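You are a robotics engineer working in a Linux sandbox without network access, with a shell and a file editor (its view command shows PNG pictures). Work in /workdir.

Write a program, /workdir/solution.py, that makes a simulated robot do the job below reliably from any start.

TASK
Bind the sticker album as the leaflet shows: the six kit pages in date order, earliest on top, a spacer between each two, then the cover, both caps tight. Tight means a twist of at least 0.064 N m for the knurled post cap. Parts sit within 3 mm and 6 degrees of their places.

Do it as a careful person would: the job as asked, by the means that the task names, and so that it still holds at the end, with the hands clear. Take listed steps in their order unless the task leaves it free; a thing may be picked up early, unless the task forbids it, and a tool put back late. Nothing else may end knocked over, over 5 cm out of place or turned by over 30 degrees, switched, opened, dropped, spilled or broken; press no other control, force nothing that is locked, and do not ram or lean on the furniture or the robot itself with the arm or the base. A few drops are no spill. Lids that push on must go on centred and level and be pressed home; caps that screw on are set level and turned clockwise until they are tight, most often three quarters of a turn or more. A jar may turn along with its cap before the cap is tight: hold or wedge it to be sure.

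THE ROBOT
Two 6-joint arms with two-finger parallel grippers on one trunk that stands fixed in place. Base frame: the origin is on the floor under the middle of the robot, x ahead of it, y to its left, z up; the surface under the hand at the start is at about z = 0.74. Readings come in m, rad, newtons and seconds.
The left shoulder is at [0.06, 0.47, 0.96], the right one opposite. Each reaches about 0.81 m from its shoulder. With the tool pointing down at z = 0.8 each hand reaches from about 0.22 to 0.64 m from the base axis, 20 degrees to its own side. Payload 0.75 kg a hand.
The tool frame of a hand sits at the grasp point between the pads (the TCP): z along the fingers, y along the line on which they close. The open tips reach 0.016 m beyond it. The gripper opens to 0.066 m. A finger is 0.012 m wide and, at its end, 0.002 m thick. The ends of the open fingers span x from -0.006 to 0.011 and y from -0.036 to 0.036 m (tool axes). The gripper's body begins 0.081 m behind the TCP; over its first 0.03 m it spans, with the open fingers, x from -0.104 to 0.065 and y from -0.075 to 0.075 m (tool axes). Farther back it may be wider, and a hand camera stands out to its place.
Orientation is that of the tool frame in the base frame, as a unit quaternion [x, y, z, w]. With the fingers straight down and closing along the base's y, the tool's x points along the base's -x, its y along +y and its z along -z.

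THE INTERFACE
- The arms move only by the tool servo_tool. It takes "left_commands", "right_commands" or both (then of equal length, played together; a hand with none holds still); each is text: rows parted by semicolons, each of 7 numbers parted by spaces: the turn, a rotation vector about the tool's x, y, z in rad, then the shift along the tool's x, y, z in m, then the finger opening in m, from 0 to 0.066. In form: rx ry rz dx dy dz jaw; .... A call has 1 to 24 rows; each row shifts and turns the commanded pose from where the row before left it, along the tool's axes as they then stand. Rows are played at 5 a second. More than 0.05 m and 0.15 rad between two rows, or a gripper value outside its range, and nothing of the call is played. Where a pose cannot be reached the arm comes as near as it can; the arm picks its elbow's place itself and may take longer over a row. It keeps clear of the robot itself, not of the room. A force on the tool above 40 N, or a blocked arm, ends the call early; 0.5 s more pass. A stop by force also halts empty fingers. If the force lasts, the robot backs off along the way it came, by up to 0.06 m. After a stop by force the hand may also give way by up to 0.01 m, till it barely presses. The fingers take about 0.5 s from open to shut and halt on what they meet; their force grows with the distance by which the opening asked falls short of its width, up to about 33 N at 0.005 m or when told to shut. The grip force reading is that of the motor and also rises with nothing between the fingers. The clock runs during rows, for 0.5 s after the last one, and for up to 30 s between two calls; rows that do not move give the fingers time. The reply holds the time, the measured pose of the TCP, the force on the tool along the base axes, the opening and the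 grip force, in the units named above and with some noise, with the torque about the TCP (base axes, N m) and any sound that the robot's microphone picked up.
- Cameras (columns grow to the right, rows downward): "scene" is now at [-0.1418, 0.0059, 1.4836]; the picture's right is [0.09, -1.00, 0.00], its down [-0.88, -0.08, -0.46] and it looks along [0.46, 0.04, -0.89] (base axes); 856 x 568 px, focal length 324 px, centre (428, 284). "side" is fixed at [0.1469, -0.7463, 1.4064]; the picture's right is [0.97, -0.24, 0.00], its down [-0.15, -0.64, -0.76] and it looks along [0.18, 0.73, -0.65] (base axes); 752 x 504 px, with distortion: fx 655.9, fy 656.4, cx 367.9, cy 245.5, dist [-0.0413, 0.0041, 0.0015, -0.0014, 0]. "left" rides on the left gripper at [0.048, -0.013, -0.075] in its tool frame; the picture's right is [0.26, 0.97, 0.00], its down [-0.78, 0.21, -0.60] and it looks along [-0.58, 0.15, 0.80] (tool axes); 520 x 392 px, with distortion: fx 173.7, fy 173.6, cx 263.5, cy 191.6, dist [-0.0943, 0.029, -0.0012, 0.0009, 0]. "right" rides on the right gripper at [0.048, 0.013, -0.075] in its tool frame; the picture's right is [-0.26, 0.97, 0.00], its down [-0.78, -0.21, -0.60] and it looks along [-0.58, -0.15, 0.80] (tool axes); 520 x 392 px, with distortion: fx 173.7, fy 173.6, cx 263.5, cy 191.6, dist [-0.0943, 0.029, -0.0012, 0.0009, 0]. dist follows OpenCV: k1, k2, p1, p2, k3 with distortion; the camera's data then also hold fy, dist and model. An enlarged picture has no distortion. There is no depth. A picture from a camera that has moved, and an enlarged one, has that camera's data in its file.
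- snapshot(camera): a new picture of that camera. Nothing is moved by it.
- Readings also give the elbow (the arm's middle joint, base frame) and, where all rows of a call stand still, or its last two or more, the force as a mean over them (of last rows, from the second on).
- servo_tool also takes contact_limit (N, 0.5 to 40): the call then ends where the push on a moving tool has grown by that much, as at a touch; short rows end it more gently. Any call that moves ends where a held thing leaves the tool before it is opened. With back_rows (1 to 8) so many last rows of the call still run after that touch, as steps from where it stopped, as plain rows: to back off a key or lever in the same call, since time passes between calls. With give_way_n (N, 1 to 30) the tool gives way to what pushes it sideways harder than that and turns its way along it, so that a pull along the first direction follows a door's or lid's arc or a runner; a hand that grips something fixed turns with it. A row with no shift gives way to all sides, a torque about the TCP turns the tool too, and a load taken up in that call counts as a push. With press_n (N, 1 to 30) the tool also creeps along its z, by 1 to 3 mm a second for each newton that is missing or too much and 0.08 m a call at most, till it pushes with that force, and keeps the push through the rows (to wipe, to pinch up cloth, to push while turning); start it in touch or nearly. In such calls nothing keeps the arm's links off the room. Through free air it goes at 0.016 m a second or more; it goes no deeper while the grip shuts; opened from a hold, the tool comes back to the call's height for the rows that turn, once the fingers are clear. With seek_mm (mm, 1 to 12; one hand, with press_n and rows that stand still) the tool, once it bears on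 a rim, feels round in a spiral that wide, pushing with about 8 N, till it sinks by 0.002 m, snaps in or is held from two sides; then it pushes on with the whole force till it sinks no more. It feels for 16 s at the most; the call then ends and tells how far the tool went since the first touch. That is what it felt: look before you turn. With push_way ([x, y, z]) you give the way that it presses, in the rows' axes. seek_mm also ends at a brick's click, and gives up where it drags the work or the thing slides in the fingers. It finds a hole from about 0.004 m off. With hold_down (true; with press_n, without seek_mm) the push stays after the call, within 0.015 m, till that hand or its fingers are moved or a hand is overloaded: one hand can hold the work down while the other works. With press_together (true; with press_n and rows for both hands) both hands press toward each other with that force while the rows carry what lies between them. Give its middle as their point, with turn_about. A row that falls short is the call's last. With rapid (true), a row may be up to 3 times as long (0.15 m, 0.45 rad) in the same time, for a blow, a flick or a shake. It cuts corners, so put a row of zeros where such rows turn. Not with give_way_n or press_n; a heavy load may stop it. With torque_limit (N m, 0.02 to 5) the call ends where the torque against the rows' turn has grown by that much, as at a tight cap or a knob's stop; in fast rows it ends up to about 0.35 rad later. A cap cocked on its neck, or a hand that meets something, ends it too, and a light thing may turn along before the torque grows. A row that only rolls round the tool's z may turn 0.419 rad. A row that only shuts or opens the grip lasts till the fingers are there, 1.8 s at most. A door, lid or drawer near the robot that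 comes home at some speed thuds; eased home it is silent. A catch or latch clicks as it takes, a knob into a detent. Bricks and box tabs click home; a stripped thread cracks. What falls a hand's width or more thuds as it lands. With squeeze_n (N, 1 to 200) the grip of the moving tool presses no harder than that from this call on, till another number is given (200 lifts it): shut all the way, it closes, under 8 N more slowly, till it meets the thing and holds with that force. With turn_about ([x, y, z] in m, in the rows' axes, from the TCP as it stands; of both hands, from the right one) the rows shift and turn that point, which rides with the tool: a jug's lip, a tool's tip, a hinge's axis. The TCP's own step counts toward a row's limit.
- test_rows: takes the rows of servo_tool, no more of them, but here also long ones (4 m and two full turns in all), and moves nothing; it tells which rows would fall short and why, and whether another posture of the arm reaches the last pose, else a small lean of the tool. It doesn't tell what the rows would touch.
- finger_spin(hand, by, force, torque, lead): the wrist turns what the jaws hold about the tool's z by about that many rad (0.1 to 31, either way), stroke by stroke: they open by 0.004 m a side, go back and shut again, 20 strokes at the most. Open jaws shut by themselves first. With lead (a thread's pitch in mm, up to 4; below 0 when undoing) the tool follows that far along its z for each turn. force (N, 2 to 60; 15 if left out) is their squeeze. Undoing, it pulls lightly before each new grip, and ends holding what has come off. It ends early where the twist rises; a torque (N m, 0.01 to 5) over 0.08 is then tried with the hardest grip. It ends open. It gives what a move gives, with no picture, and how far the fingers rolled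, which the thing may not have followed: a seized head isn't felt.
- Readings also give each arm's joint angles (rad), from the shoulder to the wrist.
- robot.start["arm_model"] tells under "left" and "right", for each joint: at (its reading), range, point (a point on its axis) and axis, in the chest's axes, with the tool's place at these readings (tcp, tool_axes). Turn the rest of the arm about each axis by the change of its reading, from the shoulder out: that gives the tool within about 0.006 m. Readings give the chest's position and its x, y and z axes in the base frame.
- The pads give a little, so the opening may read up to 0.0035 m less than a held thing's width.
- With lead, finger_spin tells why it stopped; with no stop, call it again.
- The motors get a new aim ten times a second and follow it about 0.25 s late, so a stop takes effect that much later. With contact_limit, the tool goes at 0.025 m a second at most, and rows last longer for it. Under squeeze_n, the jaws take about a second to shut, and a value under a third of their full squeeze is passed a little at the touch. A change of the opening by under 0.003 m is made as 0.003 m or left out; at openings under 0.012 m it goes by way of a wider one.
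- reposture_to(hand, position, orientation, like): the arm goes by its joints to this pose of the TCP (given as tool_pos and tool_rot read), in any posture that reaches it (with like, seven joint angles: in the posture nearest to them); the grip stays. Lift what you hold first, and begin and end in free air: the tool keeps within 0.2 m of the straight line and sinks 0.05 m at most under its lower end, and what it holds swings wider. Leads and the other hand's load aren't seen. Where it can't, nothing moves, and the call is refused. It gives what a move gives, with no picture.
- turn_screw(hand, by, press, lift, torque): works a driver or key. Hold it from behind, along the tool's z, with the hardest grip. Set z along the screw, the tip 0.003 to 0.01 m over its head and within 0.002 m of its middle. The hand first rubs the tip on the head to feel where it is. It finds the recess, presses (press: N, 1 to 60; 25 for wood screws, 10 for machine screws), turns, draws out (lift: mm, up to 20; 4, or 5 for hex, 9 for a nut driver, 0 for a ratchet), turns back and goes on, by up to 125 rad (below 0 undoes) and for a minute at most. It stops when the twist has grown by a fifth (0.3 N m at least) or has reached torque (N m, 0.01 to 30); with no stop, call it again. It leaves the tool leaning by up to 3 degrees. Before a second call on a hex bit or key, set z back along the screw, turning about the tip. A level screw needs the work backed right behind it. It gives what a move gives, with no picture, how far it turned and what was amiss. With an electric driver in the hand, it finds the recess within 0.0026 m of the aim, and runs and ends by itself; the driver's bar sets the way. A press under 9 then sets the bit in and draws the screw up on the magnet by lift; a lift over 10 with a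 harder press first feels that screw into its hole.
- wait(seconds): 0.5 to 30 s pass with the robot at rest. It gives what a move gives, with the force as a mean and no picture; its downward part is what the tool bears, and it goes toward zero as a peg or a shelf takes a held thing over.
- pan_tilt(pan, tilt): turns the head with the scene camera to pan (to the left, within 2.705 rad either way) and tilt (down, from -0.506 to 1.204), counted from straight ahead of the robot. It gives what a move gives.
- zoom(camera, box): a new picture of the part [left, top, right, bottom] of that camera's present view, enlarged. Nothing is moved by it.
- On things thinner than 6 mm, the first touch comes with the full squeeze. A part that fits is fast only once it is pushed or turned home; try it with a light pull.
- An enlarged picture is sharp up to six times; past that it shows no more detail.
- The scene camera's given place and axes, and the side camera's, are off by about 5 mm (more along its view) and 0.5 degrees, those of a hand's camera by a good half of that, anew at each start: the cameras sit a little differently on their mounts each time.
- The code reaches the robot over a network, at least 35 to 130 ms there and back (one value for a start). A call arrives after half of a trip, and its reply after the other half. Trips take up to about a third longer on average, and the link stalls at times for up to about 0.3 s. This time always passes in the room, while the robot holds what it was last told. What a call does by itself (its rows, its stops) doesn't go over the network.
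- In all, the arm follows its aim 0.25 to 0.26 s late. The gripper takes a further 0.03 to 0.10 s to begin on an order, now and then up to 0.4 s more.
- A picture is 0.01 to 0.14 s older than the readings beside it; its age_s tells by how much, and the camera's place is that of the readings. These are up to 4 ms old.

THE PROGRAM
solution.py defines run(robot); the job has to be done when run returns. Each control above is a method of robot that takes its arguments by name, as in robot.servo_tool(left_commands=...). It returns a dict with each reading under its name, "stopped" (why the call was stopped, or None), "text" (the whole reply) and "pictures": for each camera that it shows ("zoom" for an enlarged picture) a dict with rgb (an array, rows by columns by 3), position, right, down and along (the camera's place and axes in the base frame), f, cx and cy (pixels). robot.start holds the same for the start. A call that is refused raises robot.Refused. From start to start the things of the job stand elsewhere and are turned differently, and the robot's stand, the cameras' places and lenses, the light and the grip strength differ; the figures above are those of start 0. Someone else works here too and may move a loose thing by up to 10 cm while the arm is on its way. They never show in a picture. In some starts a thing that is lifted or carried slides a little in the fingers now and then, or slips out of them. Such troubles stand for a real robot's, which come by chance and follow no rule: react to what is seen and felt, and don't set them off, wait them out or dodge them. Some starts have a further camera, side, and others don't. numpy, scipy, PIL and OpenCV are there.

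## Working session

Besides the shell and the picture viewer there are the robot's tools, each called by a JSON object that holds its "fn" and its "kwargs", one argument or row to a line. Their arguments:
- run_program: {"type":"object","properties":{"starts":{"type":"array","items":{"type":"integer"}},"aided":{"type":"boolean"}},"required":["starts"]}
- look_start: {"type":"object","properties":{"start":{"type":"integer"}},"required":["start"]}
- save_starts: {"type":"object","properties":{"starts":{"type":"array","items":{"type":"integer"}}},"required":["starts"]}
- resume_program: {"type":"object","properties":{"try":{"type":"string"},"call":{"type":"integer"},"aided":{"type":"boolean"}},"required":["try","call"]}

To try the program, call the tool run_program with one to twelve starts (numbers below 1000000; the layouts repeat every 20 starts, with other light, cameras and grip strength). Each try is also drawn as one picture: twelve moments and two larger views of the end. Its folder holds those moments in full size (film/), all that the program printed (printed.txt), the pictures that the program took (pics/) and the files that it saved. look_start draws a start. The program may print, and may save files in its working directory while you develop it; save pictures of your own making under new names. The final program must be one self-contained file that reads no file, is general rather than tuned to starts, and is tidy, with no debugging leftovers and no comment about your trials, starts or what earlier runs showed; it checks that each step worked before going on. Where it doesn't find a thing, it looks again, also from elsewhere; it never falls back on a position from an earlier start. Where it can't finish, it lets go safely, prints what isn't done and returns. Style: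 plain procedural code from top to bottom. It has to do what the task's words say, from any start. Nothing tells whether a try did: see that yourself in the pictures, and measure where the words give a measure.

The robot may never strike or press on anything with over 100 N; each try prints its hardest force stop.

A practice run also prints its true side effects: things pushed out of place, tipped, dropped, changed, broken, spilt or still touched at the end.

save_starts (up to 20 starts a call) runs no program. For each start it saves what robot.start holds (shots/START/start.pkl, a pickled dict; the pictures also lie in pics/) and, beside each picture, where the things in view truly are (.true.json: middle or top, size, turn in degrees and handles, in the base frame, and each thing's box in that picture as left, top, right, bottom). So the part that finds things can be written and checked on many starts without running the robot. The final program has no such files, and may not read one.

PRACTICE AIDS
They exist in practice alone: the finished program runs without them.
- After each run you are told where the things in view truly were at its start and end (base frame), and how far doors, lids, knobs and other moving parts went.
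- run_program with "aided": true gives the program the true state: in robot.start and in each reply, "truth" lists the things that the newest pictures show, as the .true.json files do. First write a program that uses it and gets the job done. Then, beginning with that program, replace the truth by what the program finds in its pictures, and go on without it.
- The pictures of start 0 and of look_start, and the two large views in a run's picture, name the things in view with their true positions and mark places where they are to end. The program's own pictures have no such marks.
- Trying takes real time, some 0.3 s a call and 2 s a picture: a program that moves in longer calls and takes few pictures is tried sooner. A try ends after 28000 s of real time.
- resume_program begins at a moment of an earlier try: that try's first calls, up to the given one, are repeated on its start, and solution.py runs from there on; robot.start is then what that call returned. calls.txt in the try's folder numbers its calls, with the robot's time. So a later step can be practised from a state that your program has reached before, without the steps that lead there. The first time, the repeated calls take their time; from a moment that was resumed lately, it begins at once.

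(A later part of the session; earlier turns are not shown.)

```bash
cd /workdir && cat dev/c_arm.py
```

```text
# ---------------------------------------------------------------- the arms
# An arm is steered by its "tips" frame: the tool's axes, at the middle between the fingertips.

JOINTS = [0, 1, 3, 4, 5, 6]
OPEN = 0.066
DOWN = np.diag([-1.0, 1.0, -1.0])
DEAD_BAND = np.array([2.5, 19.0, 8.0, 4.5, 4.5, 4.5]) * 1e-3      # half of each joint's friction lag, rad
SAG = np.array([0.0, 19.0, 8.0, 0.0, 0.0, 0.0]) * 1e-3            # the joint's mean offset from its aim
STIFFNESS = np.array([250.0, 250.0, 250.0, 28.0, 28.0, 28.0])     # N m per rad
WRIST_REACH = 0.597
LOCAL_ERROR = np.array([0.5 * MM] * 3 + [0.12 * DEG] * 3)


def make_arm(start, name):
    model = start["arm_model"][name]
    chest = np.array(start["chest position"])
    axes = np.array(model["axis"])[JOINTS]
    arm = {"name": name, "at": np.array(model["at"])[JOINTS], "range": np.array(model["range"])[JOINTS],
           "axes": axes / np.linalg.norm(axes, axis=1)[:, None], "points": np.array(model["point"])[JOINTS] + chest,
           "home": pose(chest + model["tcp"], Rotation.from_matrix(np.transpose(model["tool_axes"])).as_matrix()),
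           "way": np.zeros(6), "lag": np.array([SAG + DEAD_BAND, SAG - DEAD_BAND]), "jaw": OPEN, "held": None, "tips": pose((0.003, 0, 0.016)),
           "known": False, "parked": False}
    note_readings(arm, start)
    arm["aim"] = arm["read"]
    # Errors of the readings: joint offsets, camera mount, stand, and a rest that changes from place to place.
    arm["error"] = np.zeros(24)
    arm["doubt"] = np.diag(np.r_[[0.01] * 3, 0.03, 0.02, 0.08, [0.003] * 3, [0.008] * 3,
                                 [0.012] * 3, [0.008] * 3, LOCAL_ERROR] ** 2)
    arm["last_look"] = arm["read"]
    return arm


def forward(arm, q):
    """Tool pose and Jacobian at joint angles q."""
    T, axes, points = np.eye(4), [], []
    for axis, point, turn in zip(arm["axes"], arm["points"], rot(arm["axes"] * (q - arm["at"])[:, None])):
        axes.append(T[:3, :3] @ axis)
        points.append(apply(T, point))
        T = T @ pose(point - turn @ point, turn)
    T = T @ arm["home"]
    return T, np.vstack([np.cross(axes, T[:3, 3] - np.array(points)).T, np.transpose(axes)])


def joints_for(arm, T, q):
    for _ in range(30):
        now, J = forward(arm, q)
        miss = gap(T, now)
        if abs(miss).max() < 2e-6:
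            break
        step = np.linalg.solve(J.T @ J + 1e-7 * np.eye(6), J.T @ miss)
        q = q + step * min(1.0, 0.3 / abs(step).max())
        q[2] = max(q[2], 0.1)
    return q


def note_readings(arm, reply):
    name = arm["name"]
    arm["read"] = pose(reply[name + "_tool_pos"], Rotation.from_quat(reply[name + "_tool_rot"]).as_matrix())
    arm["q"] = joints_for(arm, arm["read"], np.array(reply[name + "_joint angles"])[JOINTS])
    arm["width"] = reply[name + "_gripper_width"]
    arm["force"] = np.array(reply[name + "_contact_force"])
    arm["torque"] = np.array(reply[name + "_torque"])


def error_map(arm, q):
    """How the errors of the readings shift and turn the tool at joint angles q."""
    T, J = forward(arm, q)
    stand = np.eye(6)
    stand[:3, 3:] = np.cross(np.eye(3), T[:3, 3] - (0.45, 0.0, MAT_Z)).T
    return np.hstack([J, np.kron(np.eye(2), T[:3, :3]), stand, np.eye(6)])


def true_tool(arm):
    return nudged(arm["read"], error_map(arm, arm["q"]) @ arm["error"])


def tips_of(arm):
    return true_tool(arm) @ arm["tips"]


def camera_of(arm):
    return true_tool(arm) @ arm["mount"]


def joints_at(arm, tips, q):
    """The joint readings at which the fingertips truly have this pose."""
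    tool = tips @ inv(arm["tips"])
    for _ in range(2):
        q = joints_for(arm, nudged(tool, -error_map(arm, q) @ arm["error"]), q)
    return q


def learn_error(arm, tool, doubt):
    """Kalman update from a true tool pose that was seen with this covariance."""
    keep = np.ones(24)
    keep[18:] = np.exp(-np.linalg.norm(gap(arm["read"], arm["last_look"]) * [1, 1, 1, 0.2, 0.2, 0.2]) / 0.1 - 0.1)
    x = arm["error"] * keep
    P = arm["doubt"] * np.outer(keep, keep) + np.diag((1 - keep ** 2) * np.r_[np.zeros(18), LOCAL_ERROR] ** 2)
    A = error_map(arm, arm["q"])
    gain = P @ A.T @ np.linalg.inv(A @ P @ A.T + doubt)
    arm["error"] = x + gain @ (gap(tool, arm["read"]) - A @ x)
    arm["doubt"] = P - gain @ A @ P
    arm["last_look"], arm["known"] = arm["read"], True


def note_move(job, arm, aim, reply):
    """Take in the reply to a move. Gives the reason if the robot stopped early."""
    for each in job["arms"]:
        note_readings(each, reply)
    arm["aim"], arm["parked"] = aim, False
    if reply["stopped"]:
        print(arm["name"], "arm stopped:", reply["stopped"])
        arm["aim"], arm["way"] = arm["read"], np.zeros(6)
    return reply["stopped"]


def send(job, arm, aims, **options):
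    """Play commanded tool poses as rows. Gives the reason if the robot stopped early."""
    for first in range(0, len(aims), 24):
        batch = [arm["aim"], *aims[first:first + 24]]
        steps = [inv(a) @ b for a, b in zip(batch, batch[1:])]
        rows = "; ".join(" ".join("%.7f" % v for v in [*rotvec(step), *step[:3, 3], arm["jaw"]]) for step in steps)
        stop = note_move(job, arm, batch[-1], job["robot"].servo_tool(**{arm["name"] + "_commands": rows}, **options))
        if stop:
            return stop
    return None


def joint_aim(arm, q, before, push=(0, 0, 0)):
    """The aim that takes the joints from before to q: it leads by their friction lag and by what gives the tool this push (N)."""
    arm["way"] = np.clip(arm["way"] + (q - before) / 0.003, -1, 1)
    lag = (arm["lag"] * (1 + np.outer([-1, 1], arm["way"])) / 2).sum(0)
    return q - lag + push @ forward(arm, q)[1][:3] / STIFFNESS


def follow(job, arm, path, push=(0, 0, 0), trim=(0, 0), grip_first=False):
    """Move through joint angles, with the aim shifted sideways by trim."""
    straightest = min(0.25, arm["q"][2] - 0.05)
    if any(q[2] < straightest or (q < arm["range"][:, 0]).any() or (q > arm["range"][:, 1] + 0.02).any() for q in path):
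        raise Setback("the %s arm does not reach there" % arm["name"])
    aims, last = [arm["aim"]] * grip_first, arm["aim"]
    for before, q in zip([arm["q"], *path], path):
        aim = flat(*trim, 0) @ forward(arm, joint_aim(arm, q, before, push))[0]
        whole = gap(aim, last)
        count = int(max(np.linalg.norm(whole[:3]) / 0.048, np.linalg.norm(whole[3:]) / 0.145)) + 1
        aims += [nudged(last, whole * (k + 1) / count) for k in range(count)]
        last = aim
    return send(job, arm, aims)


def step_to(job, arm, q):
    """Make a short move straight in the joints, which ends more exactly than rows do."""
    aim = joint_aim(arm, q, arm["q"])
    T = forward(arm, aim)[0]
    try:
        reply = job["robot"].reposture_to(hand=arm["name"], position=T[:3, 3].tolist(), like=np.insert(aim, 2, 0).tolist(),
                                          orientation=Rotation.from_matrix(T[:3, :3]).as_quat().tolist())
    except job["robot"].Refused:
        print("! refused")  #dbg
        return send(job, arm, [nudged(arm["aim"], gap(T, arm["aim"]) * share) for share in (0.33, 0.66, 1)])
    return note_move(job, arm, T, reply) or note_move(job, arm, T, job["robot"].wait(seconds=0.5))


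def line(arm, waypoints, step):
    """Joint angles along straight lines from where the fingertips are through these poses."""
    path, here, q = [], tips_of(arm), arm["q"]
    for there in waypoints:
        whole = gap(there, here)
        count = int(max(np.linalg.norm(whole[:3]) / step, np.linalg.norm(whole[3:]) / 0.11)) + 1
        for k in range(count):
            q = joints_at(arm, nudged(here, whole * (k + 1) / count), q)
            path.append(q)
        here = there
    return path


def move(job, arm, *waypoints, step=0.03):
    return follow(job, arm, line(arm, waypoints, step))


def raised(T, height):
    return nudged(T, np.array([0, 0, height, 0, 0, 0]))


def at_height(T, z):
    return raised(T, z - T[2, 3])


def settle(job, arm, tips, trust=0.8):
    """Come down to a pose with every joint sliding, which ends far more exactly than a small step does.

    In backing off for this the shoulder goes first, so that the hand doesn't dip.
    """
    q = joints_at(arm, tips, arm["q"])
    sinking = q - joints_at(arm, raised(tips, 0.010), q)
    way = np.where(abs(sinking) > 0.002, np.sign(sinking), [1, 1, -1, 1, -1, 1])
    back = sinking + way * [0.010, 0.012, 0.014, 0.020, 0.020, 0.020]
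    climb = forward(arm, q)[1][2]
    back[1] -= max(0.011 + climb @ back, 0.0) / climb[1]
    lifted = arm["q"].copy()
    lifted[1] = min(lifted[1], q[1] - back[1])
    stop = follow(job, arm, [lifted, q - back, q - back]) or step_to(job, arm, q)
    if not stop:
        arm["lag"] = arm["lag"] + trust * np.clip(arm["q"] - q, -0.03, 0.03)
    return stop


def set_jaw(job, arm, opening, **options):
    arm["jaw"] = opening
    return send(job, arm, [arm["aim"]] * 2, **options)


def leaning(yaw, pitch):
    """Tool axes with the fingers closing across the heading yaw and the wrist leaning back from it."""
    return rot([0, 0, yaw]) @ rot([0, -pitch, 0]) @ DOWN


def park(job, arm):
    if not arm["parked"]:
        here = tips_of(arm)
        side = np.sign(arm["points"][0, 1])
        move(job, arm, at_height(here, max(here[2, 3], MAT_Z + 0.11)), pose((0.27, 0.5 * side, 0.97), DOWN), step=0.04)
        arm["parked"] = True
```

```bash
cd /workdir && cat dev/e_hand.py dev/g_stack.py
```

```text
# ---------------------------------------------------------------- the hand cameras

def finger_edges(width):
    """The outline of both fingertips in the tips frame: end, far inner edge and near outer edge."""
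    rows = []
    for side in (-1, 1):
        near, far = (np.array([x, side * width / 2 / MM, 0]) for x in (5.07, -5.07))
        for start, way, into in ((near, far - near, (0, 0, -1)), (far, 14 * np.array([-0.351, side * 0.098, -1]), (1, 0, 0)),
                                 (near + (0, side * 1.6, 0), 8 * np.array([0.197, side * 0.448, -1]), (-1, 0, 0))):
            rows += [np.r_[(start + way * share) * MM, way * 0.1 * MM, into, WOOD_EDGE] for share in (0.25, 0.5, 0.75)]
    return np.array(rows)


def find_fingertips(job, arm):
    """Measure where the fingertips lie before the hand's camera, whose mount is known only roughly."""
    step_to(job, arm, arm["q"])
    job["wide"][arm["name"]] = snapshot(job, arm["name"])
    arm["mount"] = inv(arm["read"]) @ job["wide"][arm["name"]]["read"]
    for opening in (0.045, 0.030, 0.056):
        set_jaw(job, arm, opening)
        edges = finger_edges(arm["width"])
        guess = inv(arm["mount"]) @ arm["tips"]
        view = zoom(job, arm["name"], apply(guess, corners((-0.022, 0.016, -0.012 - opening / 2, 0.012 + opening / 2), -0.004)))
        fits = [fit_edges([view], edges, guess @ flat(x, y, 0), [0.004] * 3 + [0.3 * DEG] * 3, (0.004, 0.002, 0.001), guess)
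                for x in (0, -0.003, 0.003) for y in (0, -0.003, 0.003)]
        T, _, _, fitted = max(fits, key=lambda fit: fit[3].sum())
        print(arm["name"], "tips", fitted.sum(), (arm["mount"] @ T)[:3, 3] / MM, rotvec(arm["mount"] @ T) / DEG)  #dbg
        if fitted.mean() > 0.75:
            arm["tips"] = arm["mount"] @ T
            return
    raise Unfinished("the %s fingertips were not seen" % arm["name"])


def lying(job):
    """(name, pose) of all that lies on the board."""
    return [("back", job["back"]), *job["bound"].items(), *job["parts"].items()]


def fixtures(job):
    """(name, pose) of the posts, and of the wooden blocks on which the parts lie at first."""
    return ([("post", job["back"] @ flat(0, y, 0)) for y in (-HOLE_Y, HOLE_Y)]
            + [("block", at_height(T @ flat(x * MM, 0, 0), MAT_Z)) for name, T in job["risers"] for x in RISER_BLOCKS[kind_of(name)]])


def on_riser(T):
    return abs(T[2, 3] - MAT_Z - RISER) < 1e-4


def board_colours(job):
    """Points scattered over the board and round it, and the colours that they should have."""
    spots = np.random.default_rng(0).uniform((-0.19, -0.39, 0), (0.19, 0.39, 0), (14000, 3))
    on_mat = (abs(spots[:, :2]) < MAT_HALF).all(1)
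    points, colours = apply(job["board"], spots), np.where(on_mat[:, None], MAT, WOOD).astype(np.float32)
    for name, T in lying(job):
        local = apply(inv(T), points) / MM
        colour = paint(name, local[:, 0], local[:, 1])
        painted = ~np.isnan(colour[:, 0])
        colours[painted], points[painted, 2] = colour[painted], T[2, 3] + OUTLINE[kind_of(name)][4] * MM
    return points, colours


def colour_guess(job, view, camera, pivot, blockers):
    """The pivot's rough pose in the camera's frame, from the colours of all that lies on the board."""
    points, colours = board_colours(job)
    near = np.random.default_rng(1).random(len(points)) < (0.15 / np.linalg.norm(points - camera[:3, 3], axis=1)) ** 2
    use = near & in_picture(view, project(view, apply(inv(camera), points)), -20) & ~hidden(points, camera[:3, 3], blockers)
    return search_colours(view, apply(inv(pivot), points[use][:1500]), colours[use][:1500], inv(camera) @ pivot,
                          np.array([0.007] * 3 + [3 * DEG] * 3))[0]


def look(job, arm):
    """Take a picture with the hand's camera and learn from the board in it where the hand truly is.

    Gives whether the board was made out, by edges that run both ways.
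    """
    view = job["wide"][arm["name"]] = snapshot(job, arm["name"])
    arm["read"] = view["read"] @ inv(arm["mount"])
    camera = camera_of(arm)
    pivot = pose(tips_of(arm)[:3, 3])
    blockers = [(kind_of(name), T) for name, T in lying(job)]
    if arm["held"]:
        blockers.append((kind_of(arm["held"]), tips_of(arm) @ arm["grip"]))
    edges = np.vstack(job["marks"] + [moved_edges(T, EDGES[kind_of(name)]) for name, T in job["parts"].items() if on_riser(T)])
    edges = moved_edges(inv(pivot), edges[~hidden(edges[:, :3], camera[:3, 3], blockers)])
    edges = edges[in_picture(view, project(view, apply(inv(camera) @ pivot, edges[:, :3])), -40)]
    across = abs(edges[:, 6]) > abs(edges[:, 7])
    A = error_map(arm, arm["q"])[:3]
    unsure = np.sqrt(np.trace(A @ arm["doubt"] @ A.T)) > 0.002
    expected = inv(camera) @ pivot
    guess = expected if arm["known"] else colour_guess(job, view, camera, pivot, blockers)
    best, best_score, best_share = None, 0, 0
    for x, y in sorted([(x, y) for x in (0, -0.006, 0.006) for y in (0, -0.006, 0.006)], key=np.linalg.norm):
        T, doubt, shown, fitted = fit_edges([view], edges, guess @ flat(x, y, 0), [0.005] * 3 + [2 * DEG] * 3, (0.004, 0.002, 0.0012), guess)
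        share = min((fitted & way).sum() / ((shown & way).sum() + 6) for way in (across, ~across))
        score = share + 2 * fitted.sum() / (shown.sum() + 12) - (not unsure) * np.linalg.norm(gap(T, guess)[:3]) / 0.04
        if score > best_score:
            best, best_score, best_share = (pivot @ inv(T) @ inv(arm["mount"]), doubt), score, share
            note = ((x, y), [(int((shown & way).sum()), int((fitted & way).sum())) for way in (across, ~across)])  #dbg
        if best_share > (0.6 if unsure else 0.45):
            break
    print("  look", arm["name"], "%.2f" % best_share, unsure, best and note, "moved", best and (gap(best[0] @ arm["tips"], tips_of(arm)) / UNITS).round(1), "sd", best and (np.sqrt(np.diag(best[1])) / UNITS).round(2))  #dbg
    if best_share > 0.3:
        learn_error(arm, best[0], 4 * best[1] + np.diag([0.1 * MM] * 3 + [0.03 * DEG] * 3) ** 2)
    return best_share > 0.3


def search(job, wanted):
    """Look for a part that the scene camera misses with the hands' cameras, from over each half of the board."""
    for arm in job["arms"]:
        park(job, arm)
    for arm, side in zip(job["arms"], (1, -1)):
        move(job, arm, job["board"] @ pose((-0.1, 0.15 * side, 0.22), leaning(0, 12 * DEG)))
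        look(job, arm)
        views = board_pictures(job, arm["name"], camera_of(arm))
        T = fit_board(job, views, camera_of(arm), [0.005] * 3 + [DEG] * 3)
        park(job, arm)
        if T is not None:
            found = find_parts(job, views, job["board"] @ inv(T))
            job["parts"].update({name: U for name, U in found.items() if name.split()[0] == wanted})


def fit_near(views, camera, name, T, spread, pivot=0.0):
    """Pose of a part that lies or is held about at T, seen from close by, and the share of its edges that fit.

    The spread is that of shifts along the part's axes and of turns about the point at x = pivot.
    """
    kind, offset = kind_of(name), flat(pivot, 0, 0)
    guess = inv(camera) @ T @ offset
    if kind in ("spacer", "crosswise", "cap"):
        edges, reaches, views = EDGES["shaded spacer" if kind == "spacer" else kind], (0.0012, 0.0008, 0.0005), views[-1:]
        upward = np.cross(inv(guess)[:3, 3], (0, 1, 0))
        variant = np.array([0, 1.7 * MM, 0, 0, 0, 0] if spread[1] > MM else [0, 0, 0, 0, 1.7 * spread[4], 0])
        starts = [guess @ pose(shift * upward / np.linalg.norm(upward) + way * variant[:3], way * variant[3:])
                  for shift in np.linspace(-0.005, 0.005, 19) for way in (0, -1, 1)]
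    else:
        edges, reaches = EDGES[kind], (0.002, 0.001, 0.0007)
        x0, x1, y0, y1, top = OUTLINE[kind]
        spots = np.random.default_rng(0).uniform((x0, y0, top), (x1, y1, top), (1000, 3))
        colours = paint(name, spots[:, 0], spots[:, 1])
        painted = ~np.isnan(colours[:, 0])
        starts = [guess, search_colours(views[0], apply(inv(offset), spots[painted] * MM), colours[painted], guess, np.array(spread), 10)[0]]
    fits = [fit_edges(views, moved_edges(inv(offset), edges), start, spread, reaches, guess) for start in starts]
    U, _, shown, fitted = max(fits, key=lambda fit: fit[3].sum())
    return camera @ U @ inv(offset), fitted.sum() / max(shown.sum(), 0.4 * len(edges))


def fit_stray(job, view, camera, T):
    """Pose of a spacer that may lie at any height and slant, and the share of its edges that fit.

    T is how the scene camera saw it, which is right but for depth: each try slides its points along that camera's line of sight.
    """
    ray = inv(T)[:3, :3] @ (T[:3, 3] - job["scene"][:3, 3])
    ray /= np.linalg.norm(ray)
    along = np.outer(ray, ray)
    spread = block_diag(0.01 ** 2 * along + 0.002 ** 2 * np.eye(3), (12 * DEG) ** 2 * (np.eye(3) - along) + (3 * DEG) ** 2 * np.eye(3))
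    fits = []
    for z in np.arange(0, 0.028, 0.003):
        for roll in np.array([0, -10, 10, -20, 20]) * DEG:
            for pitch in np.array([0, -20, 20]) * DEG:
                guess = inv(camera) @ T @ pose(ray * (MAT_Z + z - T[2, 3]) / (T[2, :3] @ ray), np.cross((pitch, roll, 0), ray))
                fits.append(fit_edges([view], EDGES["spacer"], guess, spread, (0.003, 0.0015, 0.0008)))
    best = sorted(fits, key=lambda fit: -fit[3].sum())[:12]
    fits = [fit_edges([view], EDGES["shaded spacer"], fit[0], spread, (0.0012, 0.0008, 0.0005)) for fit in best]
    U, _, _, fitted = max(fits, key=lambda fit: fit[3].sum())
    return camera @ U, fitted.mean()


# ---------------------------------------------------------------- pages, spacers and cover

SQUEEZE = 14
CARRY_Z = MAT_Z + POST_TOP + 0.022
TIP_CORNERS = np.array([[-0.005, 0, 0], [0.005, 0, 0]])
CLOSE_BOX = {"page": (-112, 12, -30, 30), "spacer": (-16, 16, -36, 36), "crosswise": (-36, 36, -16, 16),
             "cover": (-65, 12, -34, 34), "cap": (-16, 16, -16, 16)}


def lowest_tip(tips):
    return apply(tips, TIP_CORNERS)[:, 2].min()


def held_pose(arm):
    return tips_of(arm) @ arm["grip"]


def rise(job, arm, z=CARRY_Z):
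    here = tips_of(arm)
    if here[2, 3] < z - 0.005:
        move(job, arm, at_height(here, z), step=0.015)


def go_over(job, arm, tips, opening=OPEN):
    """Clear the way, and bring the open hand over a pose, at a height that passes all on the board."""
    for other in job["arms"]:
        if other is not arm:
            park(job, other)
    rise(job, arm)
    arm["jaw"] = opening
    move(job, arm, at_height(tips, CARRY_Z + (0.015 if arm["known"] else 0.035)))


def sure_look(job, arm):
    """Look; if the board isn't made out, look again from higher up."""
    for _ in range(3):
        if look(job, arm):
            return
        move(job, arm, raised(tips_of(arm), 0.02))
    raise Setback("the %s hand's camera does not find the board" % arm["name"])


def close_views(job, arm, name, T):
    """The last picture of the hand's camera, and an enlarged one of the part at T."""
    points = np.vstack([corners(CLOSE_BOX[kind_of(name)], z) for z in (0, OUTLINE[kind_of(name)][4])]) * MM
    return [job["wide"][arm["name"]], zoom(job, arm["name"], apply(inv(camera_of(arm)) @ T, points))]


def find_lying(job, arm, name, T, spread):
    """The pose of a part that should lie about at T, seen with the hand's camera, or None.

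    The scene camera may have misjudged its distance, so it is also sought along that camera's line of sight.
    """
    sure_look(job, arm)
    ray, pivot = T[:3, 3] - job["scene"][:3, 3], (inv(T) @ tips_of(arm))[0, 3] * (name in PAGES)
    fits = []
    for height in np.array([0, -4, 4, -8, 8, 12, 16]) * MM:
        guess = nudged(T, np.r_[ray * height / ray[2], 0, 0, 0])
        if not fits or (guess[2, 3] > MAT_Z - 0.003 and fits[-1][1] < 0.8):
            fits.append(fit_near(close_views(job, arm, name, guess), camera_of(arm), name, guess, spread, pivot))
            print("  lying", name, "%.2f" % fits[-1][1], (gap(fits[-1][0], T) / UNITS).round(1), height)  #dbg
    U, share = max(fits, key=lambda fit: fit[1])
    return U if share > 0.7 else None


def inspect(job, name):
    """Look at a stray spacer from a safe height, since it may lie on or against other things."""
    _, k, T, cost = min(ways_to_take(job, name, job["parts"][name]), key=lambda way: way[3].min())
    arm = job["arms"][k]
    if cost.min() < np.inf:
        go_over(job, arm, flat(*T[:3, 3], yaw_of(T)) @ grips(name)[0][cost.argmin()])
        sure_look(job, arm)
        points = np.vstack([corners((-0.026, 0.022, -0.04, 0.04), z) for z in (0, 0.03)])
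        view = zoom(job, arm["name"], apply(inv(camera_of(arm)) @ flat(*T[:2, 3], MAT_Z, yaw_of(T)), points))
        U, share = fit_stray(job, view, camera_of(arm), T)
        print("INSPECT", name, "%.2f" % share, ((inv(job["board"]) @ U)[:3, 3] / MM).round(1), (rotvec(inv(job["board"]) @ U) / DEG).round(1))  #dbg
        job.setdefault("shots", []).append((job["wide"][arm["name"]], view, camera_of(arm), T, U, share))  #dbg
        if share > 0.6:
            job["parts"][name] = raised(U, 0.0002 * on_riser(U))


def check_grip(job, arm):
    """Look, and see how the held part sits in the fingers. Gives how it has shifted, or None if it isn't seen there."""
    look(job, arm)
    name, T = arm["held"], held_pose(arm)
    U, share = fit_near(close_views(job, arm, name, T), camera_of(arm), name, T,
                        (0.004, 0.0003, 0.002, *((0.5 * DEG, DEG) if kind_of(name) == "cap" else (2 * DEG, 6 * DEG)), 0.7 * DEG), inv(arm["grip"])[0, 3])
    print("  grip %.2f" % share, (gap(U, T) / UNITS).round(1))  #dbg
    if share < 0.55:
        return None
    arm["grip"] = inv(tips_of(arm)) @ U
    return gap(U, T)


def let_go(job, arm):
    arm["held"] = None
    set_jaw(job, arm, min(arm["width"] + 0.014, OPEN))
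    rise(job, arm)


def clear_hands(job):
    for arm in job["arms"]:
        if arm["held"] or not arm["parked"]:
            let_go(job, arm)
        park(job, arm)


def sink(job, arm, tips, step=0.004, slack=0.001):
    """Go down to a pose, and on for as long as friction keeps the hand above it."""
    stop = move(job, arm, tips, step=step)
    extra = 0.0
    for _ in range(3):
        short = tips_of(arm)[2, 3] - tips[2, 3]
        if stop or short < slack or arm["force"][2] > 7:
            break
        extra += short
        stop = move(job, arm, raised(tips, -extra), step=0.01)
    print("  sunk", (gap(tips_of(arm), tips) / UNITS).round(1), "extra %.1f" % (extra / MM), arm["force"])  #dbg
    return stop


def grip_pose(job, name, T, grip):
    """The fingertips' pose on a lying part: a little below its underside, or else on what lies under it."""
    tips = T @ grip
    floor = min(floor_under(job, name, T, grip[None])[0], tips[2, 3] + 0.001)
    floor += 0.0013 if pinches_two(job, name, T, grip[None])[0] else 0.0003
    return tips if kind_of(name) == "cap" else raised(tips, max(tips[2, 3] - 0.004, floor) - lowest_tip(tips))


def take(job, arm, name, T, grip):
    """Pick a part up by its side edges. False if it wasn't there or didn't come up."""
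    width = 2 * OUTLINE[kind_of(name)][3] * MM
    go_over(job, arm, T @ grip, min(width + 0.016, OPEN))
    sure_look(job, arm)
    for attempt in range(5):
        tips = T @ grip
        top = max(tips[2, 3], floor_under(job, name, T, grip[None], 4)[0] - 0.003)
        stop = settle(job, arm, raised(tips, top + (0.013 if attempt == 0 else 0.009) - lowest_tip(tips)))
        T = None if stop else find_lying(job, arm, name, T, (0.004, 0.004, 0.003, 2 * DEG, 2 * DEG, 3 * DEG))
        if T is None:
            break
        if tilt_of(T) < 3 * DEG:
            T = flat(*T[:2, 3], apply(T, (grip[0, 3], 0, 0))[2], yaw_of(T))
        miss = gap(tips_of(arm), T @ grip)
        print("  over", (miss / UNITS).round(1))  #dbg
        if np.linalg.norm(miss[:2]) < 0.002 and abs(miss[5]) < 1.5 * DEG:
            break
    else:
        T = None
    if T is None or floor_under(job, name, T, grip[None], 0)[0] > (T @ grip)[2, 3] + 0.004:
        rise(job, arm)
        return False
    tips = grip_pose(job, name, T, grip)
    sink(job, arm, tips)
    set_jaw(job, arm, 0.0, squeeze_n=200 if kind_of(name) == "cap" else SQUEEZE)
    print("  width %.1f" % (arm["width"] / MM))  #dbg
    if abs(arm["width"] - width + 0.001) > 0.003:
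        let_go(job, arm)
        return False
    seen = inv(tips_of(arm)) @ T
    arm["held"], arm["grip"] = name, pose(seen[:3, 3] * (1, 0, 1), (0, rotvec(seen[:3, :3] @ DOWN)[1], 0)) @ pose(turn=DOWN)
    del job["parts"][name.removeprefix("crosswise ")]
    if move(job, arm, raised(tips_of(arm), 0.016), step=0.008) or check_grip(job, arm) is None:
        sink(job, arm, raised(tips, 0.002))
        let_go(job, arm)
        return False
    return True


def lowest_point(name):
    return -0.003 if name == "cover" else 0.0


def hover(name):
    """How high a part is lined up over the posts. A cap needs more room: the thread holds it from the first touch."""
    return POST_TOP - lowest_point(name) + (0.0055 if kind_of(name) == "cap" else 0.003)


def lost(arm):
    return arm["width"] < 2 * OUTLINE[kind_of(arm["held"])][3] * MM - 0.006


def bring(job, arm, T, trust):
    """Settle the held part at a pose. False if the hand was stopped, or would have no room as the part sits in the fingers."""
    tips = T @ inv(arm["grip"])
    return strain(job, arm, tips[None])[0] < np.inf and not settle(job, arm, tips, trust)


def line_up(job, arm, posts):
    """Bring the held part's holes to just over the posts."""
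    over = raised(posts, hover(arm["held"]))
    for attempt in range(12):
        if not bring(job, arm, over, max(1 / (attempt + 2), 0.25)):
            return False
        for looked in (False, True):
            miss = gap(held_pose(arm), over)
            error = np.hypot(abs(miss[0]) + HOLE_Y * abs(miss[5]), miss[1])
            print("  lined", looked, (miss / UNITS).round(1))  #dbg
            if error > 0.0005 + 0.0001 * attempt or abs(miss[2]) > 0.0017 + 0.0001 * attempt or abs(miss[4]) > 3 * DEG:
                break
            if looked:
                return True
            if check_grip(job, arm) is None:
                return False
    return False


def lower(job, arm, T):
    """Bring the held part a few millimetres down toward T with no joint turning back, which friction would make inexact."""
    here, way = held_pose(arm), np.where(arm["way"] < 0, -1, 1)
    tool, J = forward(arm, arm["q"])
    J[:3] += np.cross(J[3:].T, here[:3, 3] - tool[:3, 3]).T
    weight = np.array([1, 1, 0.5, 0.02, 0.02, 0.03])
    step = way * nnls(np.vstack([weight[:, None] * J * way, 0.01 * np.eye(6)]), np.r_[weight * gap(T, here), np.zeros(6)])[0]
    step_to(job, arm, arm["q"] + step)


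def thread(job, arm, posts):
    """Bring the held part's holes down over the posts, tapping anew while a rim rests on a post's tip."""
    low, is_cap = lowest_point(arm["held"]), kind_of(arm["held"]) == "cap"
    over = at_height(posts, CARRY_Z + 0.004)
    if move(job, arm, at_height(held_pose(arm), over[2, 3]) @ inv(arm["grip"]), over @ inv(arm["grip"])):
        return False
    if check_grip(job, arm) is None:
        return False
    for tap in range(8):
        if not bring(job, arm, raised(posts, hover(arm["held"]) + 0.007), 0.8 if tap == 0 else 0.3):
            return False
        if (tap == 0 and check_grip(job, arm) is None) or not line_up(job, arm, posts):
            return False
        grip = arm["grip"]
        for depth, enough in ((0.0055, 0.002), (0.010, 0.0015)) if is_cap else ((0.0045, 0.0035), (0.0065, 0.0025)):
            lower(job, arm, raised(posts, POST_TOP - depth - low) @ inv(grip) @ arm["grip"])
            hand = gap(held_pose(arm), posts)  #dbg
            shift = None if lost(arm) else check_grip(job, arm)
            if shift is None:
                return False
            short = held_pose(arm)[2, 3] + low - posts[2, 3] - POST_TOP
            print("TAP", arm["held"], tap, depth, (hand / UNITS).round(1), (gap(held_pose(arm), posts) / UNITS).round(1), arm["force"])  #dbg
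            if short < -enough:
                return True
            if not is_cap and abs(shift[4]) > 1.5 * DEG and short > -0.0015:
                break
    return False


def set_down(job, arm, place, grip):
    """Lower the held part onto a place. One that has swung far in the fingers is left to flatten as it lands."""
    def target():
        tips = place @ inv(arm["grip"])
        if strain(job, arm, tips[None])[0] == np.inf:
            tips = place @ grip
        return raised(tips, max(MAT_Z + 0.0015 - lowest_tip(tips), 0.001))

    rise(job, arm)
    move(job, arm, at_height(target(), CARRY_Z))
    for clearance in (0.012, 0.006):
        if lost(arm):
            return
        check_grip(job, arm)
        settle(job, arm, raised(target(), clearance))
    sink(job, arm, target(), slack=0.0015)


def carry(job, names, goal):
    """Make one trip with one of these parts, a stray one first. Gives the arm if the part may now be on the posts."""
    for name in strays(job, names)[:1]:
        names = [name]
        inspect(job, name)
    name, arm, T, grip, target, direct = plan_carry(job, names, goal)
    try:
        if not take(job, arm, name, T, grip):
            arm["misses"]["take"] += 0.4
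            return None
    except Setback:
        arm["misses"]["take"] += 1
        raise
    try:
        threaded = direct and thread(job, arm, at_height(target, MAT_Z))
    except Setback:
        threaded = False
    arm["misses"]["thread"] += direct and not threaded
    gone = threaded or lost(arm)
    try:
        if not gone:
            set_down(job, arm, T if direct else target, grip)
    except Setback:
        gone = True
    let_go(job, arm)
    return arm if gone else None


def seated(job, name, goal):
    """Whether the scene camera shows the part at its place in the album."""
    for arm in job["arms"]:
        park(job, arm)
    view = zoom(job, "scene", apply(inv(job["scene"]) @ job["back"], corners((-0.19, 0.08, -0.06, 0.06), 0.01)))
    T, _, share = fit_flat_part([view], job["scene"], kind_of(name), goal, [0.0007, 0.002, 0.003, 0.03, 0.02, 0.03])
    miss = gap(over_posts(job, job["scene"], T), inv(job["back"]) @ goal)
    print("SEATED", name, "%.2f" % share, (miss / UNITS).round(1))  #dbg
    return share > 0.6 and abs(miss[1]) < 0.0025 and abs(miss[2]) < 0.002 and abs(miss[5]) < 4 * DEG


def press_down(job, name, goal):
    """Push a part that hangs on the posts down. The fingertips pass outside the posts and so meet its higher end first."""
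    level = goal @ flat(-0.003, 0, 0.001 if name in PAGES else 0.003)
    poses = np.array([level @ pose(turn=leaning(0, pitch * DEG)) @ flat(-0.005, 0, 0) for pitch in range(12, 49, 3)])
    arm = min(job["arms"], key=lambda arm: strain(job, arm, poses, True).min())
    tips = poses[strain(job, arm, poses, True).argmin()]
    go_over(job, arm, tips, 2 * HOLE_Y + 0.010)
    for clearance in (0.014, 0.007):
        sure_look(job, arm)
        settle(job, arm, at_height(tips, MAT_Z + POST_TOP + clearance))
    sure_look(job, arm)
    for z in np.linspace(MAT_Z + POST_TOP - 0.004, tips[2, 3] - 0.003, 5):
        if move(job, arm, at_height(tips, z), step=0.003) or arm["force"][2] > 10:
            break
        print("  pressed", (gap(tips_of(arm), tips) / UNITS).round(1), arm["force"])  #dbg
    rise(job, arm)
```

```bash
cd /workdir && cat dev/main.py dev/h_caps.py tmp/pt.py dev/exp22.py dev/mkexp.sh
```

```text
# ---------------------------------------------------------------- the job

LATEST_FIRST = sorted(PAGES, key=lambda name: PAGES[name][0], reverse=True)
ORDER = [name for page in LATEST_FIRST for name in (page, "spacer")][:-1] + ["cover", "cap", "cap"]


def places(job):
    """Where each part of ORDER is to end. A spacer lies on a page's 1 mm hinge strip; the two are 4 mm thick together."""
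    levels = [3 + 4 * number + strip for number in range(len(PAGES)) for strip in (0, 1)][:-1] + [3 + 4 * len(PAGES)]
    return [raised(job["back"], level * MM) for level in levels] + [job["back"] @ flat(0, y, CAP_SEAT) for y in (HOLE_Y, -HOLE_Y)]


def named(job, wanted):
    return [name for name in job["parts"] if name.split()[0] == wanted]


def in_place(job, arm, name, goal):
    """See that a part which has left the hand is on the posts. If it is neither at its place nor lies about, it hangs."""
    if kind_of(name) == "cap":
        return cap_on_post(job, arm, goal)
    others = len(named(job, name))
    for attempt in range(5):
        if seated(job, name, goal):
            return True
        survey(job)
        if attempt == 2:
            search(job, name)
        if len(named(job, name)) > others:
            return False
        press_down(job, name, goal)
    raise Unfinished("the %s is not at its place on the posts and does not lie about either" % name)


def bind(job, wanted, goal):
    """Bring one part to its place on the posts, starting afresh from a look at the board after any other trip."""
    for arm in job["arms"]:
        arm["misses"] = {"take": 0, "thread": 0}
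    for _ in range(12):
        try:
            if not named(job, wanted):
                search(job, wanted)
            arm = named(job, wanted) and carry(job, named(job, wanted), goal)
            if arm and in_place(job, arm, wanted, goal):
                job["bound"][wanted if wanted in (*PAGES, "cover") else "%s bound %d" % (wanted, len(job["bound"]))] = goal
                return
        except (Setback, job["robot"].Refused) as trouble:
            print("Trying again:", trouble)
            clear_hands(job)
        survey(job)
    raise Unfinished("the %s could not be put on the posts" % wanted)


def tighten(job):
    """Screw both caps down, first the one nearer to a shoulder, since the fingers may have to lean over it for the other.

    The album hides the mat from the hands' cameras here, so they steer by the cover's label too.
    """
    job["marks"].append(moved_edges(job["bound"]["cover"], EDGES["cover"]))
    heights = [screw_down(job, seat) for seat in sorted(places(job)[-2:], key=lambda seat: -abs(seat[1, 3]))]
    if any(height and abs(height - CAP_SEAT) > 0.0018 for height in heights):
        raise Unfinished("a cap is hard to turn but has not gone down to its seat")


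def run(robot):
    job = {"robot": robot, "arms": [make_arm(robot.start, name) for name in ("left", "right")],
           "bound": {}, "parts": {}, "risers": [], "wide": {}}
    try:
        for arm in job["arms"]:
            park(job, arm)
            find_fingertips(job, arm)
        views = find_board(job)
        job["parts"] = find_parts(job, views, job["scene"])
        for name, goal in zip(ORDER, places(job)):
            bind(job, name, goal)
            print("On the posts:", name)
            if name == "cover":
                job["bare cover"] = board_pictures(job, "scene", job["scene"])
        tighten(job)
        print("Done: the album is bound.")
    except (Unfinished, Setback, robot.Refused) as trouble:
        print("Stopped:", trouble)
        print("Not done:", ", ".join(["putting on " + name for name in ORDER[len(job["bound"]):]] + ["tightening the caps"]))
    try:
        clear_hands(job)
    except (Setback, robot.Refused) as trouble:
        print("Not done: parking the arms, because", trouble)


# ---------------------------------------------------------------- the caps

CAP_OPENING = 0.030
CAP_SEAT, THREAD_LEAD, THREAD_TURNS = 32 * MM, 0.8 * MM, 4
SHORT_STROKE = 30 * DEG
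PRESS = 4.5                      # N, down on a cap while it is turned
TIGHT = 0.064                    # N m
PLAY = 1.4 * MM                  # how far a cap goes along with the hand before the board slides or the album tips
FREE_LAG = np.outer([1, 0], [0, 0.012, 0, 0, 0, 0])      # a rising shoulder trails by this more unless the hand bears on something


def plan_strokes(job, cap):
    """Choose how a hand swings round a cap's axis: the arm, its grip, the heading at which a stroke ends, its greatest angle."""
    yaws = np.arange(95, -96, -5) * DEG
    options = []
    for arm in job["arms"]:
        for pitch in np.arange(0, 49, 4) * DEG:
            poses = np.array([flat(*cap[:3, 3], yaw) @ cap_grip(pitch) for yaw in yaws])
            cost = strain(job, arm, poses, True)
            for first in range(len(yaws)):
                for last in range(first + 6, min(first + 31, len(yaws))):
                    worst = cost[first:last + 1].max()
                    options.append((30 / (last - first) + worst / 3 + pitch, arm, pitch, first, last, worst))
    cost, arm, pitch, first, last, worst = min(options, key=lambda option: option[0])
    if cost == np.inf:
        raise Unfinished("no hand can turn the cap")
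    print("STROKES", arm["name"], "pitch %.0f from %.0f to %.0f worst %.1f" % (pitch / DEG, yaws[first] / DEG, yaws[last] / DEG, worst))  #dbg
    return {"arm": arm, "cap": cap, "grip": cap_grip(pitch), "end": yaws[last], "longest": yaws[first] - yaws[last],
            "left": 2 * np.pi * THREAD_TURNS, "twists": [], "trims": np.zeros((2, 2))}


def cap_height(job, arm, cap):
    """How high the underside of the cap on a post stands above the board, seen with the hand's camera, or None."""
    for _ in range(2):
        look(job, arm)
        camera = camera_of(arm)
        T = flat(*cap[:3, 3], np.arctan2(*(cap[:3, 3] - camera[:3, 3])[1::-1]))
        U, share = fit_near(close_views(job, arm, "cap", T), camera, "cap", T, (0.001, 0.0012, 0.004, DEG, DEG, 0.1 * DEG))
        print("  cap %.2f" % share, (gap(U, at_height(T, MAT_Z)) / UNITS).round(2))  #dbg
        if share > 0.5 and np.linalg.norm(gap(U, T)[:2]) < 0.004:
            return U[2, 3] - MAT_Z
    return None


def cap_on_post(job, arm, seat):
    """Whether a cap stands on the post, seen from where the hand is or else from right over it."""
    cap = raised(seat, THREAD_TURNS * THREAD_LEAD)
    if cap_height(job, arm, cap):
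        return True
    work = plan_strokes(job, cap)
    go_over(job, work["arm"], axis_at(work, work["longest"] / 2) @ work["grip"], CAP_OPENING)
    return cap_height(job, work["arm"], cap) is not None


def axis_at(work, angle):
    """The cap's frame as the hand has to meet it, so far before the end of a stroke."""
    return flat(*work["cap"][:3, 3], work["end"] + angle)


def arc(work, grip, first, last):
    """Joint angles that swing the hand round the cap's axis from one angle to another."""
    path = [work["arm"]["q"]]
    for angle in np.linspace(first, last, int(abs(last - first) / (7.5 * DEG)) + 2):
        path.append(joints_at(work["arm"], axis_at(work, angle) @ grip, path[-1]))
    return path[1:]


def place_as_read(arm, tips):
    """Where the readings put the tool at a pose over the board; this follows the board if it slides."""
    return forward(arm, joints_at(arm, tips, arm["q"]))[0][:2, 3]


def swing_open(job, work, first, last):
    """Open the hand, swing it round the cap, and learn the lag of the joints that were still sliding at the end."""
    arm, lag = work["arm"], work["arm"]["lag"]
    arm["jaw"], arm["lag"] = CAP_OPENING, lag + FREE_LAG
    path = arc(work, work["grip"], first, last)
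    try:
        if not follow(job, arm, path[1:], grip_first=True):
            lag = lag + 0.3 * np.clip(arm["q"] - path[-1], -0.02, 0.02) * (np.outer([-1, 1], path[-1] - path[-2]) > 0.01)
    finally:
        arm["lag"] = lag
    report("open", arm, axis_at(work, last) @ work["grip"], job)  #dbg


def stroke(job, work, angle, slid):
    """Grip the cap and turn it clockwise. Gives the twist that is felt at the end, with the wrist's friction in it.

    The hand presses toward the album's middle all the while, which keeps the album down between its stops. It strays
    differently before and after the shoulder turns back, so each of these legs learns its own trim against dragging the board.
    """
    arm = work["arm"]
    arm["jaw"] = 0.0
    send(job, arm, [arm["aim"]], squeeze_n=200)
    if abs(arm["width"] - 2 * CAP_RADIUS + 0.001) > 0.003:
        raise Setback("the fingers missed the cap")
    report("shut", arm, axis_at(work, angle) @ work["grip"], job)  #dbg
    held = inv(axis_at(work, angle)) @ tips_of(arm)
    held[1, 3] = 0
    path = arc(work, held, angle, 0)
    toward = apply(job["back"], (-0.018, 0.005, 0)) - work["cap"][:3, 3] - (0, 0, CAP_HEIGHT / 2)
    push = PRESS * toward / -toward[2]
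    top = int(np.argmin([q[1] for q in path]))
    for leg, trim in zip((path[:top + 1], path[top + 1:]) if top else ([], path), work["trims"]):
        if leg:
            follow(job, arm, leg, push, trim)
            stray = ((arm["read"] - forward(arm, leg[-1])[0]) @ arm["tips"])[:2, 3] + np.clip(0.3 * slid, -0.7 * PLAY, 0.7 * PLAY)
            trim[:] = np.clip(trim - 0.8 * stray * (1 - PLAY / max(np.linalg.norm(stray), PLAY)), -0.005, 0.005)
            report("leg %d stray %s trim %s" % (len(leg), (stray / MM).round(1), (trim / MM).round(1)), arm, forward(arm, leg[-1])[0] @ inv(arm["read"]) @ tips_of(arm), job)  #dbg
    twist = arm["torque"][2]
    follow(job, arm, path[-1:], 0.4 * push, 0.4 * work["trims"][int(top < len(path) - 1)])
    report("eased", arm, axis_at(work, 0) @ held, job)  #dbg
    for each in job["arms"]:
        each["doubt"][[12, 13, 17], [12, 13, 17]] += np.array([0.4 * MM, 0.4 * MM, 0.1 * DEG]) ** 2
    return twist


def turn_tight(job, work, seat):
    """Go down round the cap and turn it, stroke by stroke, until it is tight.

    Even the hardest grip slips on the cap long before its thread strips, so it is turned till the twist has grown
    and stays; near the thread's end the strokes are short, since the fingers creep off a cap on which they slip.
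    """
    arm, longest, twists = work["arm"], work["longest"], work["twists"]
    start = axis_at(work, longest) @ work["grip"]
    go_over(job, arm, start, CAP_OPENING)
    for clearance in (0.012, 0.0):
        sure_look(job, arm)
        settle(job, arm, raised(start, clearance))
    look(job, arm)
    swing_open(job, work, longest, 0)
    look(job, arm)
    grown, origin = np.zeros(3), place_as_read(arm, start)
    while work["left"] > -2 * SHORT_STROKE or grown.mean() < TIGHT:
        if work["left"] < -2 * np.pi:
            raise Unfinished("a cap does not get tight")
        angle = np.clip(work["left"] - 0.5 * SHORT_STROKE, SHORT_STROKE, longest)
        swing_open(job, work, 0, angle)
        if len(twists) % 2:
            look(job, arm)
        ready = axis_at(work, angle) @ work["grip"]
        if np.linalg.norm(gap(tips_of(arm), ready)[:3]) > 0.003:
            settle(job, arm, ready, 0.3)
            report("resettled", arm, ready, job)  #dbg
        twists.append(stroke(job, work, angle, place_as_read(arm, start) - origin))
        grown = np.array(twists[-3:]) - np.median(twists[:9])
        work["left"] -= angle
        work["cap"] = raised(seat, THREAD_LEAD * max(work["left"] / (2 * np.pi), 0))
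        print("stroke %.2f turns left" % (work["left"] / 2 / np.pi), grown, (place_as_read(arm, start) - origin) / MM)  #dbg
    print("A cap is tight: the twist has grown by %.3f N m." % grown.mean())
    swing_open(job, work, 0, SHORT_STROKE)


def screw_down(job, seat):
    """Tighten the cap that sits on a post. Gives the height at which it is then seen, or None."""
    work = plan_strokes(job, raised(seat, THREAD_TURNS * THREAD_LEAD))
    for _ in range(4):
        try:
            turn_tight(job, work, seat)
            height = cap_height(job, work["arm"], seat)
            rise(job, work["arm"])
            return height
        except (Setback, job["robot"].Refused) as trouble:
            print("Trying again:", trouble)
            clear_hands(job)
    raise Unfinished("a cap could not be turned")
import sys; sys.path.insert(0,'dev'); args=sys.argv[1:]; sys.argv=['x']
from plan_test import *
def proom(tips):
    p=apply(tips,GRIPPER); return np.maximum(p[:,0]-.18,p[:,2]-.835).min()*1000
def one(k):
    job=make(k); out=[]; G['print']=lambda *a:0
    for wanted,goal in zip(ORDER,places(job)):
        for _ in range(3):
            names=named(job,wanted)
            try: name,arm,T,grip,target,direct=plan_carry(job,names,goal)
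            except Exception as e: out.append('!!!'+str(e)); break
            r=min(proom(T@grip),proom(target@grip))
            loc=inv(job['board'])@target
            if r<30 or (not direct and wanted!='spacer'): out.append('%s%s %s r%d p%d'%(name[:3],arm['name'][0].upper(),'' if direct else '~(%d,%d,%d)'%(*loc[:2,3]*1000,yaw_of(loc)/DEG),r,np.arccos(-grip[2,2])/DEG+.5))
            if direct: del job['parts'][name]; job['bound'][name if name in (*PAGES,'cover') else '%s bound %d'%(wanted,len(job['bound']))]=goal; break
            job['parts'][name]=target
    return '%d %s '%(k,job['board'][:2,3].round(2))+' | '.join(out)
if __name__=='__main__':
    from multiprocessing import Pool
    for r in Pool(2).imap(one,[int(a) for a in args] or range(20)): print(r,flush=True)


class _Jaw:
    def __init__(s, k): s.k = k
    def __float__(s):
        s.k -= 1
        return 0.0 if s.k >= 0 else OPEN


_thread, _todo = thread, []


def thread(job, arm, posts):
    if not _todo:
        return _thread(job, arm, posts)
    share, dx, dy, dyaw = _todo.pop()
    over = at_height(posts, CARRY_Z + 0.004 - 0.022 * (kind_of(arm["held"]) == "cap"))
    here = at_height(held_pose(arm), over[2, 3])
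    move(job, arm, here @ inv(arm["grip"]))
    there = nudged(here, min(share + 0.2, 0.85) * gap(over, here) + np.array([dx, dy, 0, 0, 0, dyaw]))
    path = line(arm, [there @ inv(arm["grip"])], 0.03)
    arm["jaw"] = _Jaw(max(len(path) - 3, 0))
    print("! dropping", arm["held"], "%.2f" % share)
    try:
        follow(job, arm, path)
    finally:
        set_jaw(job, arm, OPEN)
        set_jaw(job, arm, 0.0)
    return False


def run(robot):
    import pickle
    job = {"robot": robot, "arms": [make_arm(robot.start, name) for name in ("left", "right")],
           "bound": {}, "parts": {}, "risers": [], "wide": {}}
    key = int(robot.start["pictures"]["scene"]["rgb"].sum())
    rng = np.random.default_rng(key + SEED)
    mode = MODES.get(key, "spacer")
    print("! mode", mode)
    for arm in job["arms"]:
        park(job, arm)
        find_fingertips(job, arm)
    views = find_board(job)
    job["parts"] = find_parts(job, views, job["scene"])
    import time
    t0 = time.time()
    try:
        if mode == "cap":
            bind(job, "cover", raised(job["back"], 0.003))
            job["bare cover"] = board_pictures(job, "scene", job["scene"])
            todo = [("cap", goal) for goal in places(job)[-2:]]
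        elif mode == "spacer":
            todo = [("spacer", raised(job["back"], 0.003 * (k + 1))) for k in range(3)]
        else:
            todo = list(zip(ORDER, places(job)))[:5]
        for k, (name, goal) in enumerate(todo):
            if time.time() - t0 > LIMIT:
                break
            if mode != "page" or k:
                _todo.append((rng.uniform(0.1, 0.65) if mode != "cap" else rng.uniform(0.25, 0.6), rng.uniform(-0.02, 0), rng.uniform(-0.015, 0.015), rng.uniform(-0.2, 0.2)))
            bind(job, name, goal)
            print("! recovered", name)
    except (Unfinished, Setback, robot.Refused) as trouble:
        print("! FAILED", trouble)
    clear_hands(job)
    pickle.dump({k: v for k, v in job.items() if k != "robot"}, open("job.pkl", "wb"))
#!/bin/bash
# mkexp.sh "start:mode start:mode ..." SEED LIMIT
cd /workdir
M=$(python3 - "$1" <<'P'
import sys,pickle
print({int(pickle.load(open('shots/%s/start.pkl'%x.split(':')[0],'rb'))['pictures']['scene']['rgb'].sum()):x.split(':')[1] for x in sys.argv[1].split()})
P
)
(sed 's/for _ in range(12):/for _ in range(5):/; s/for attempt in range(5):/for attempt in range(3):/' dev/main.py; echo; echo "MODES, SEED, LIMIT = $M, $2, $3"; cat dev/exp22.py) > tmp/m.py; dev/build.sh tmp/m.py
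```

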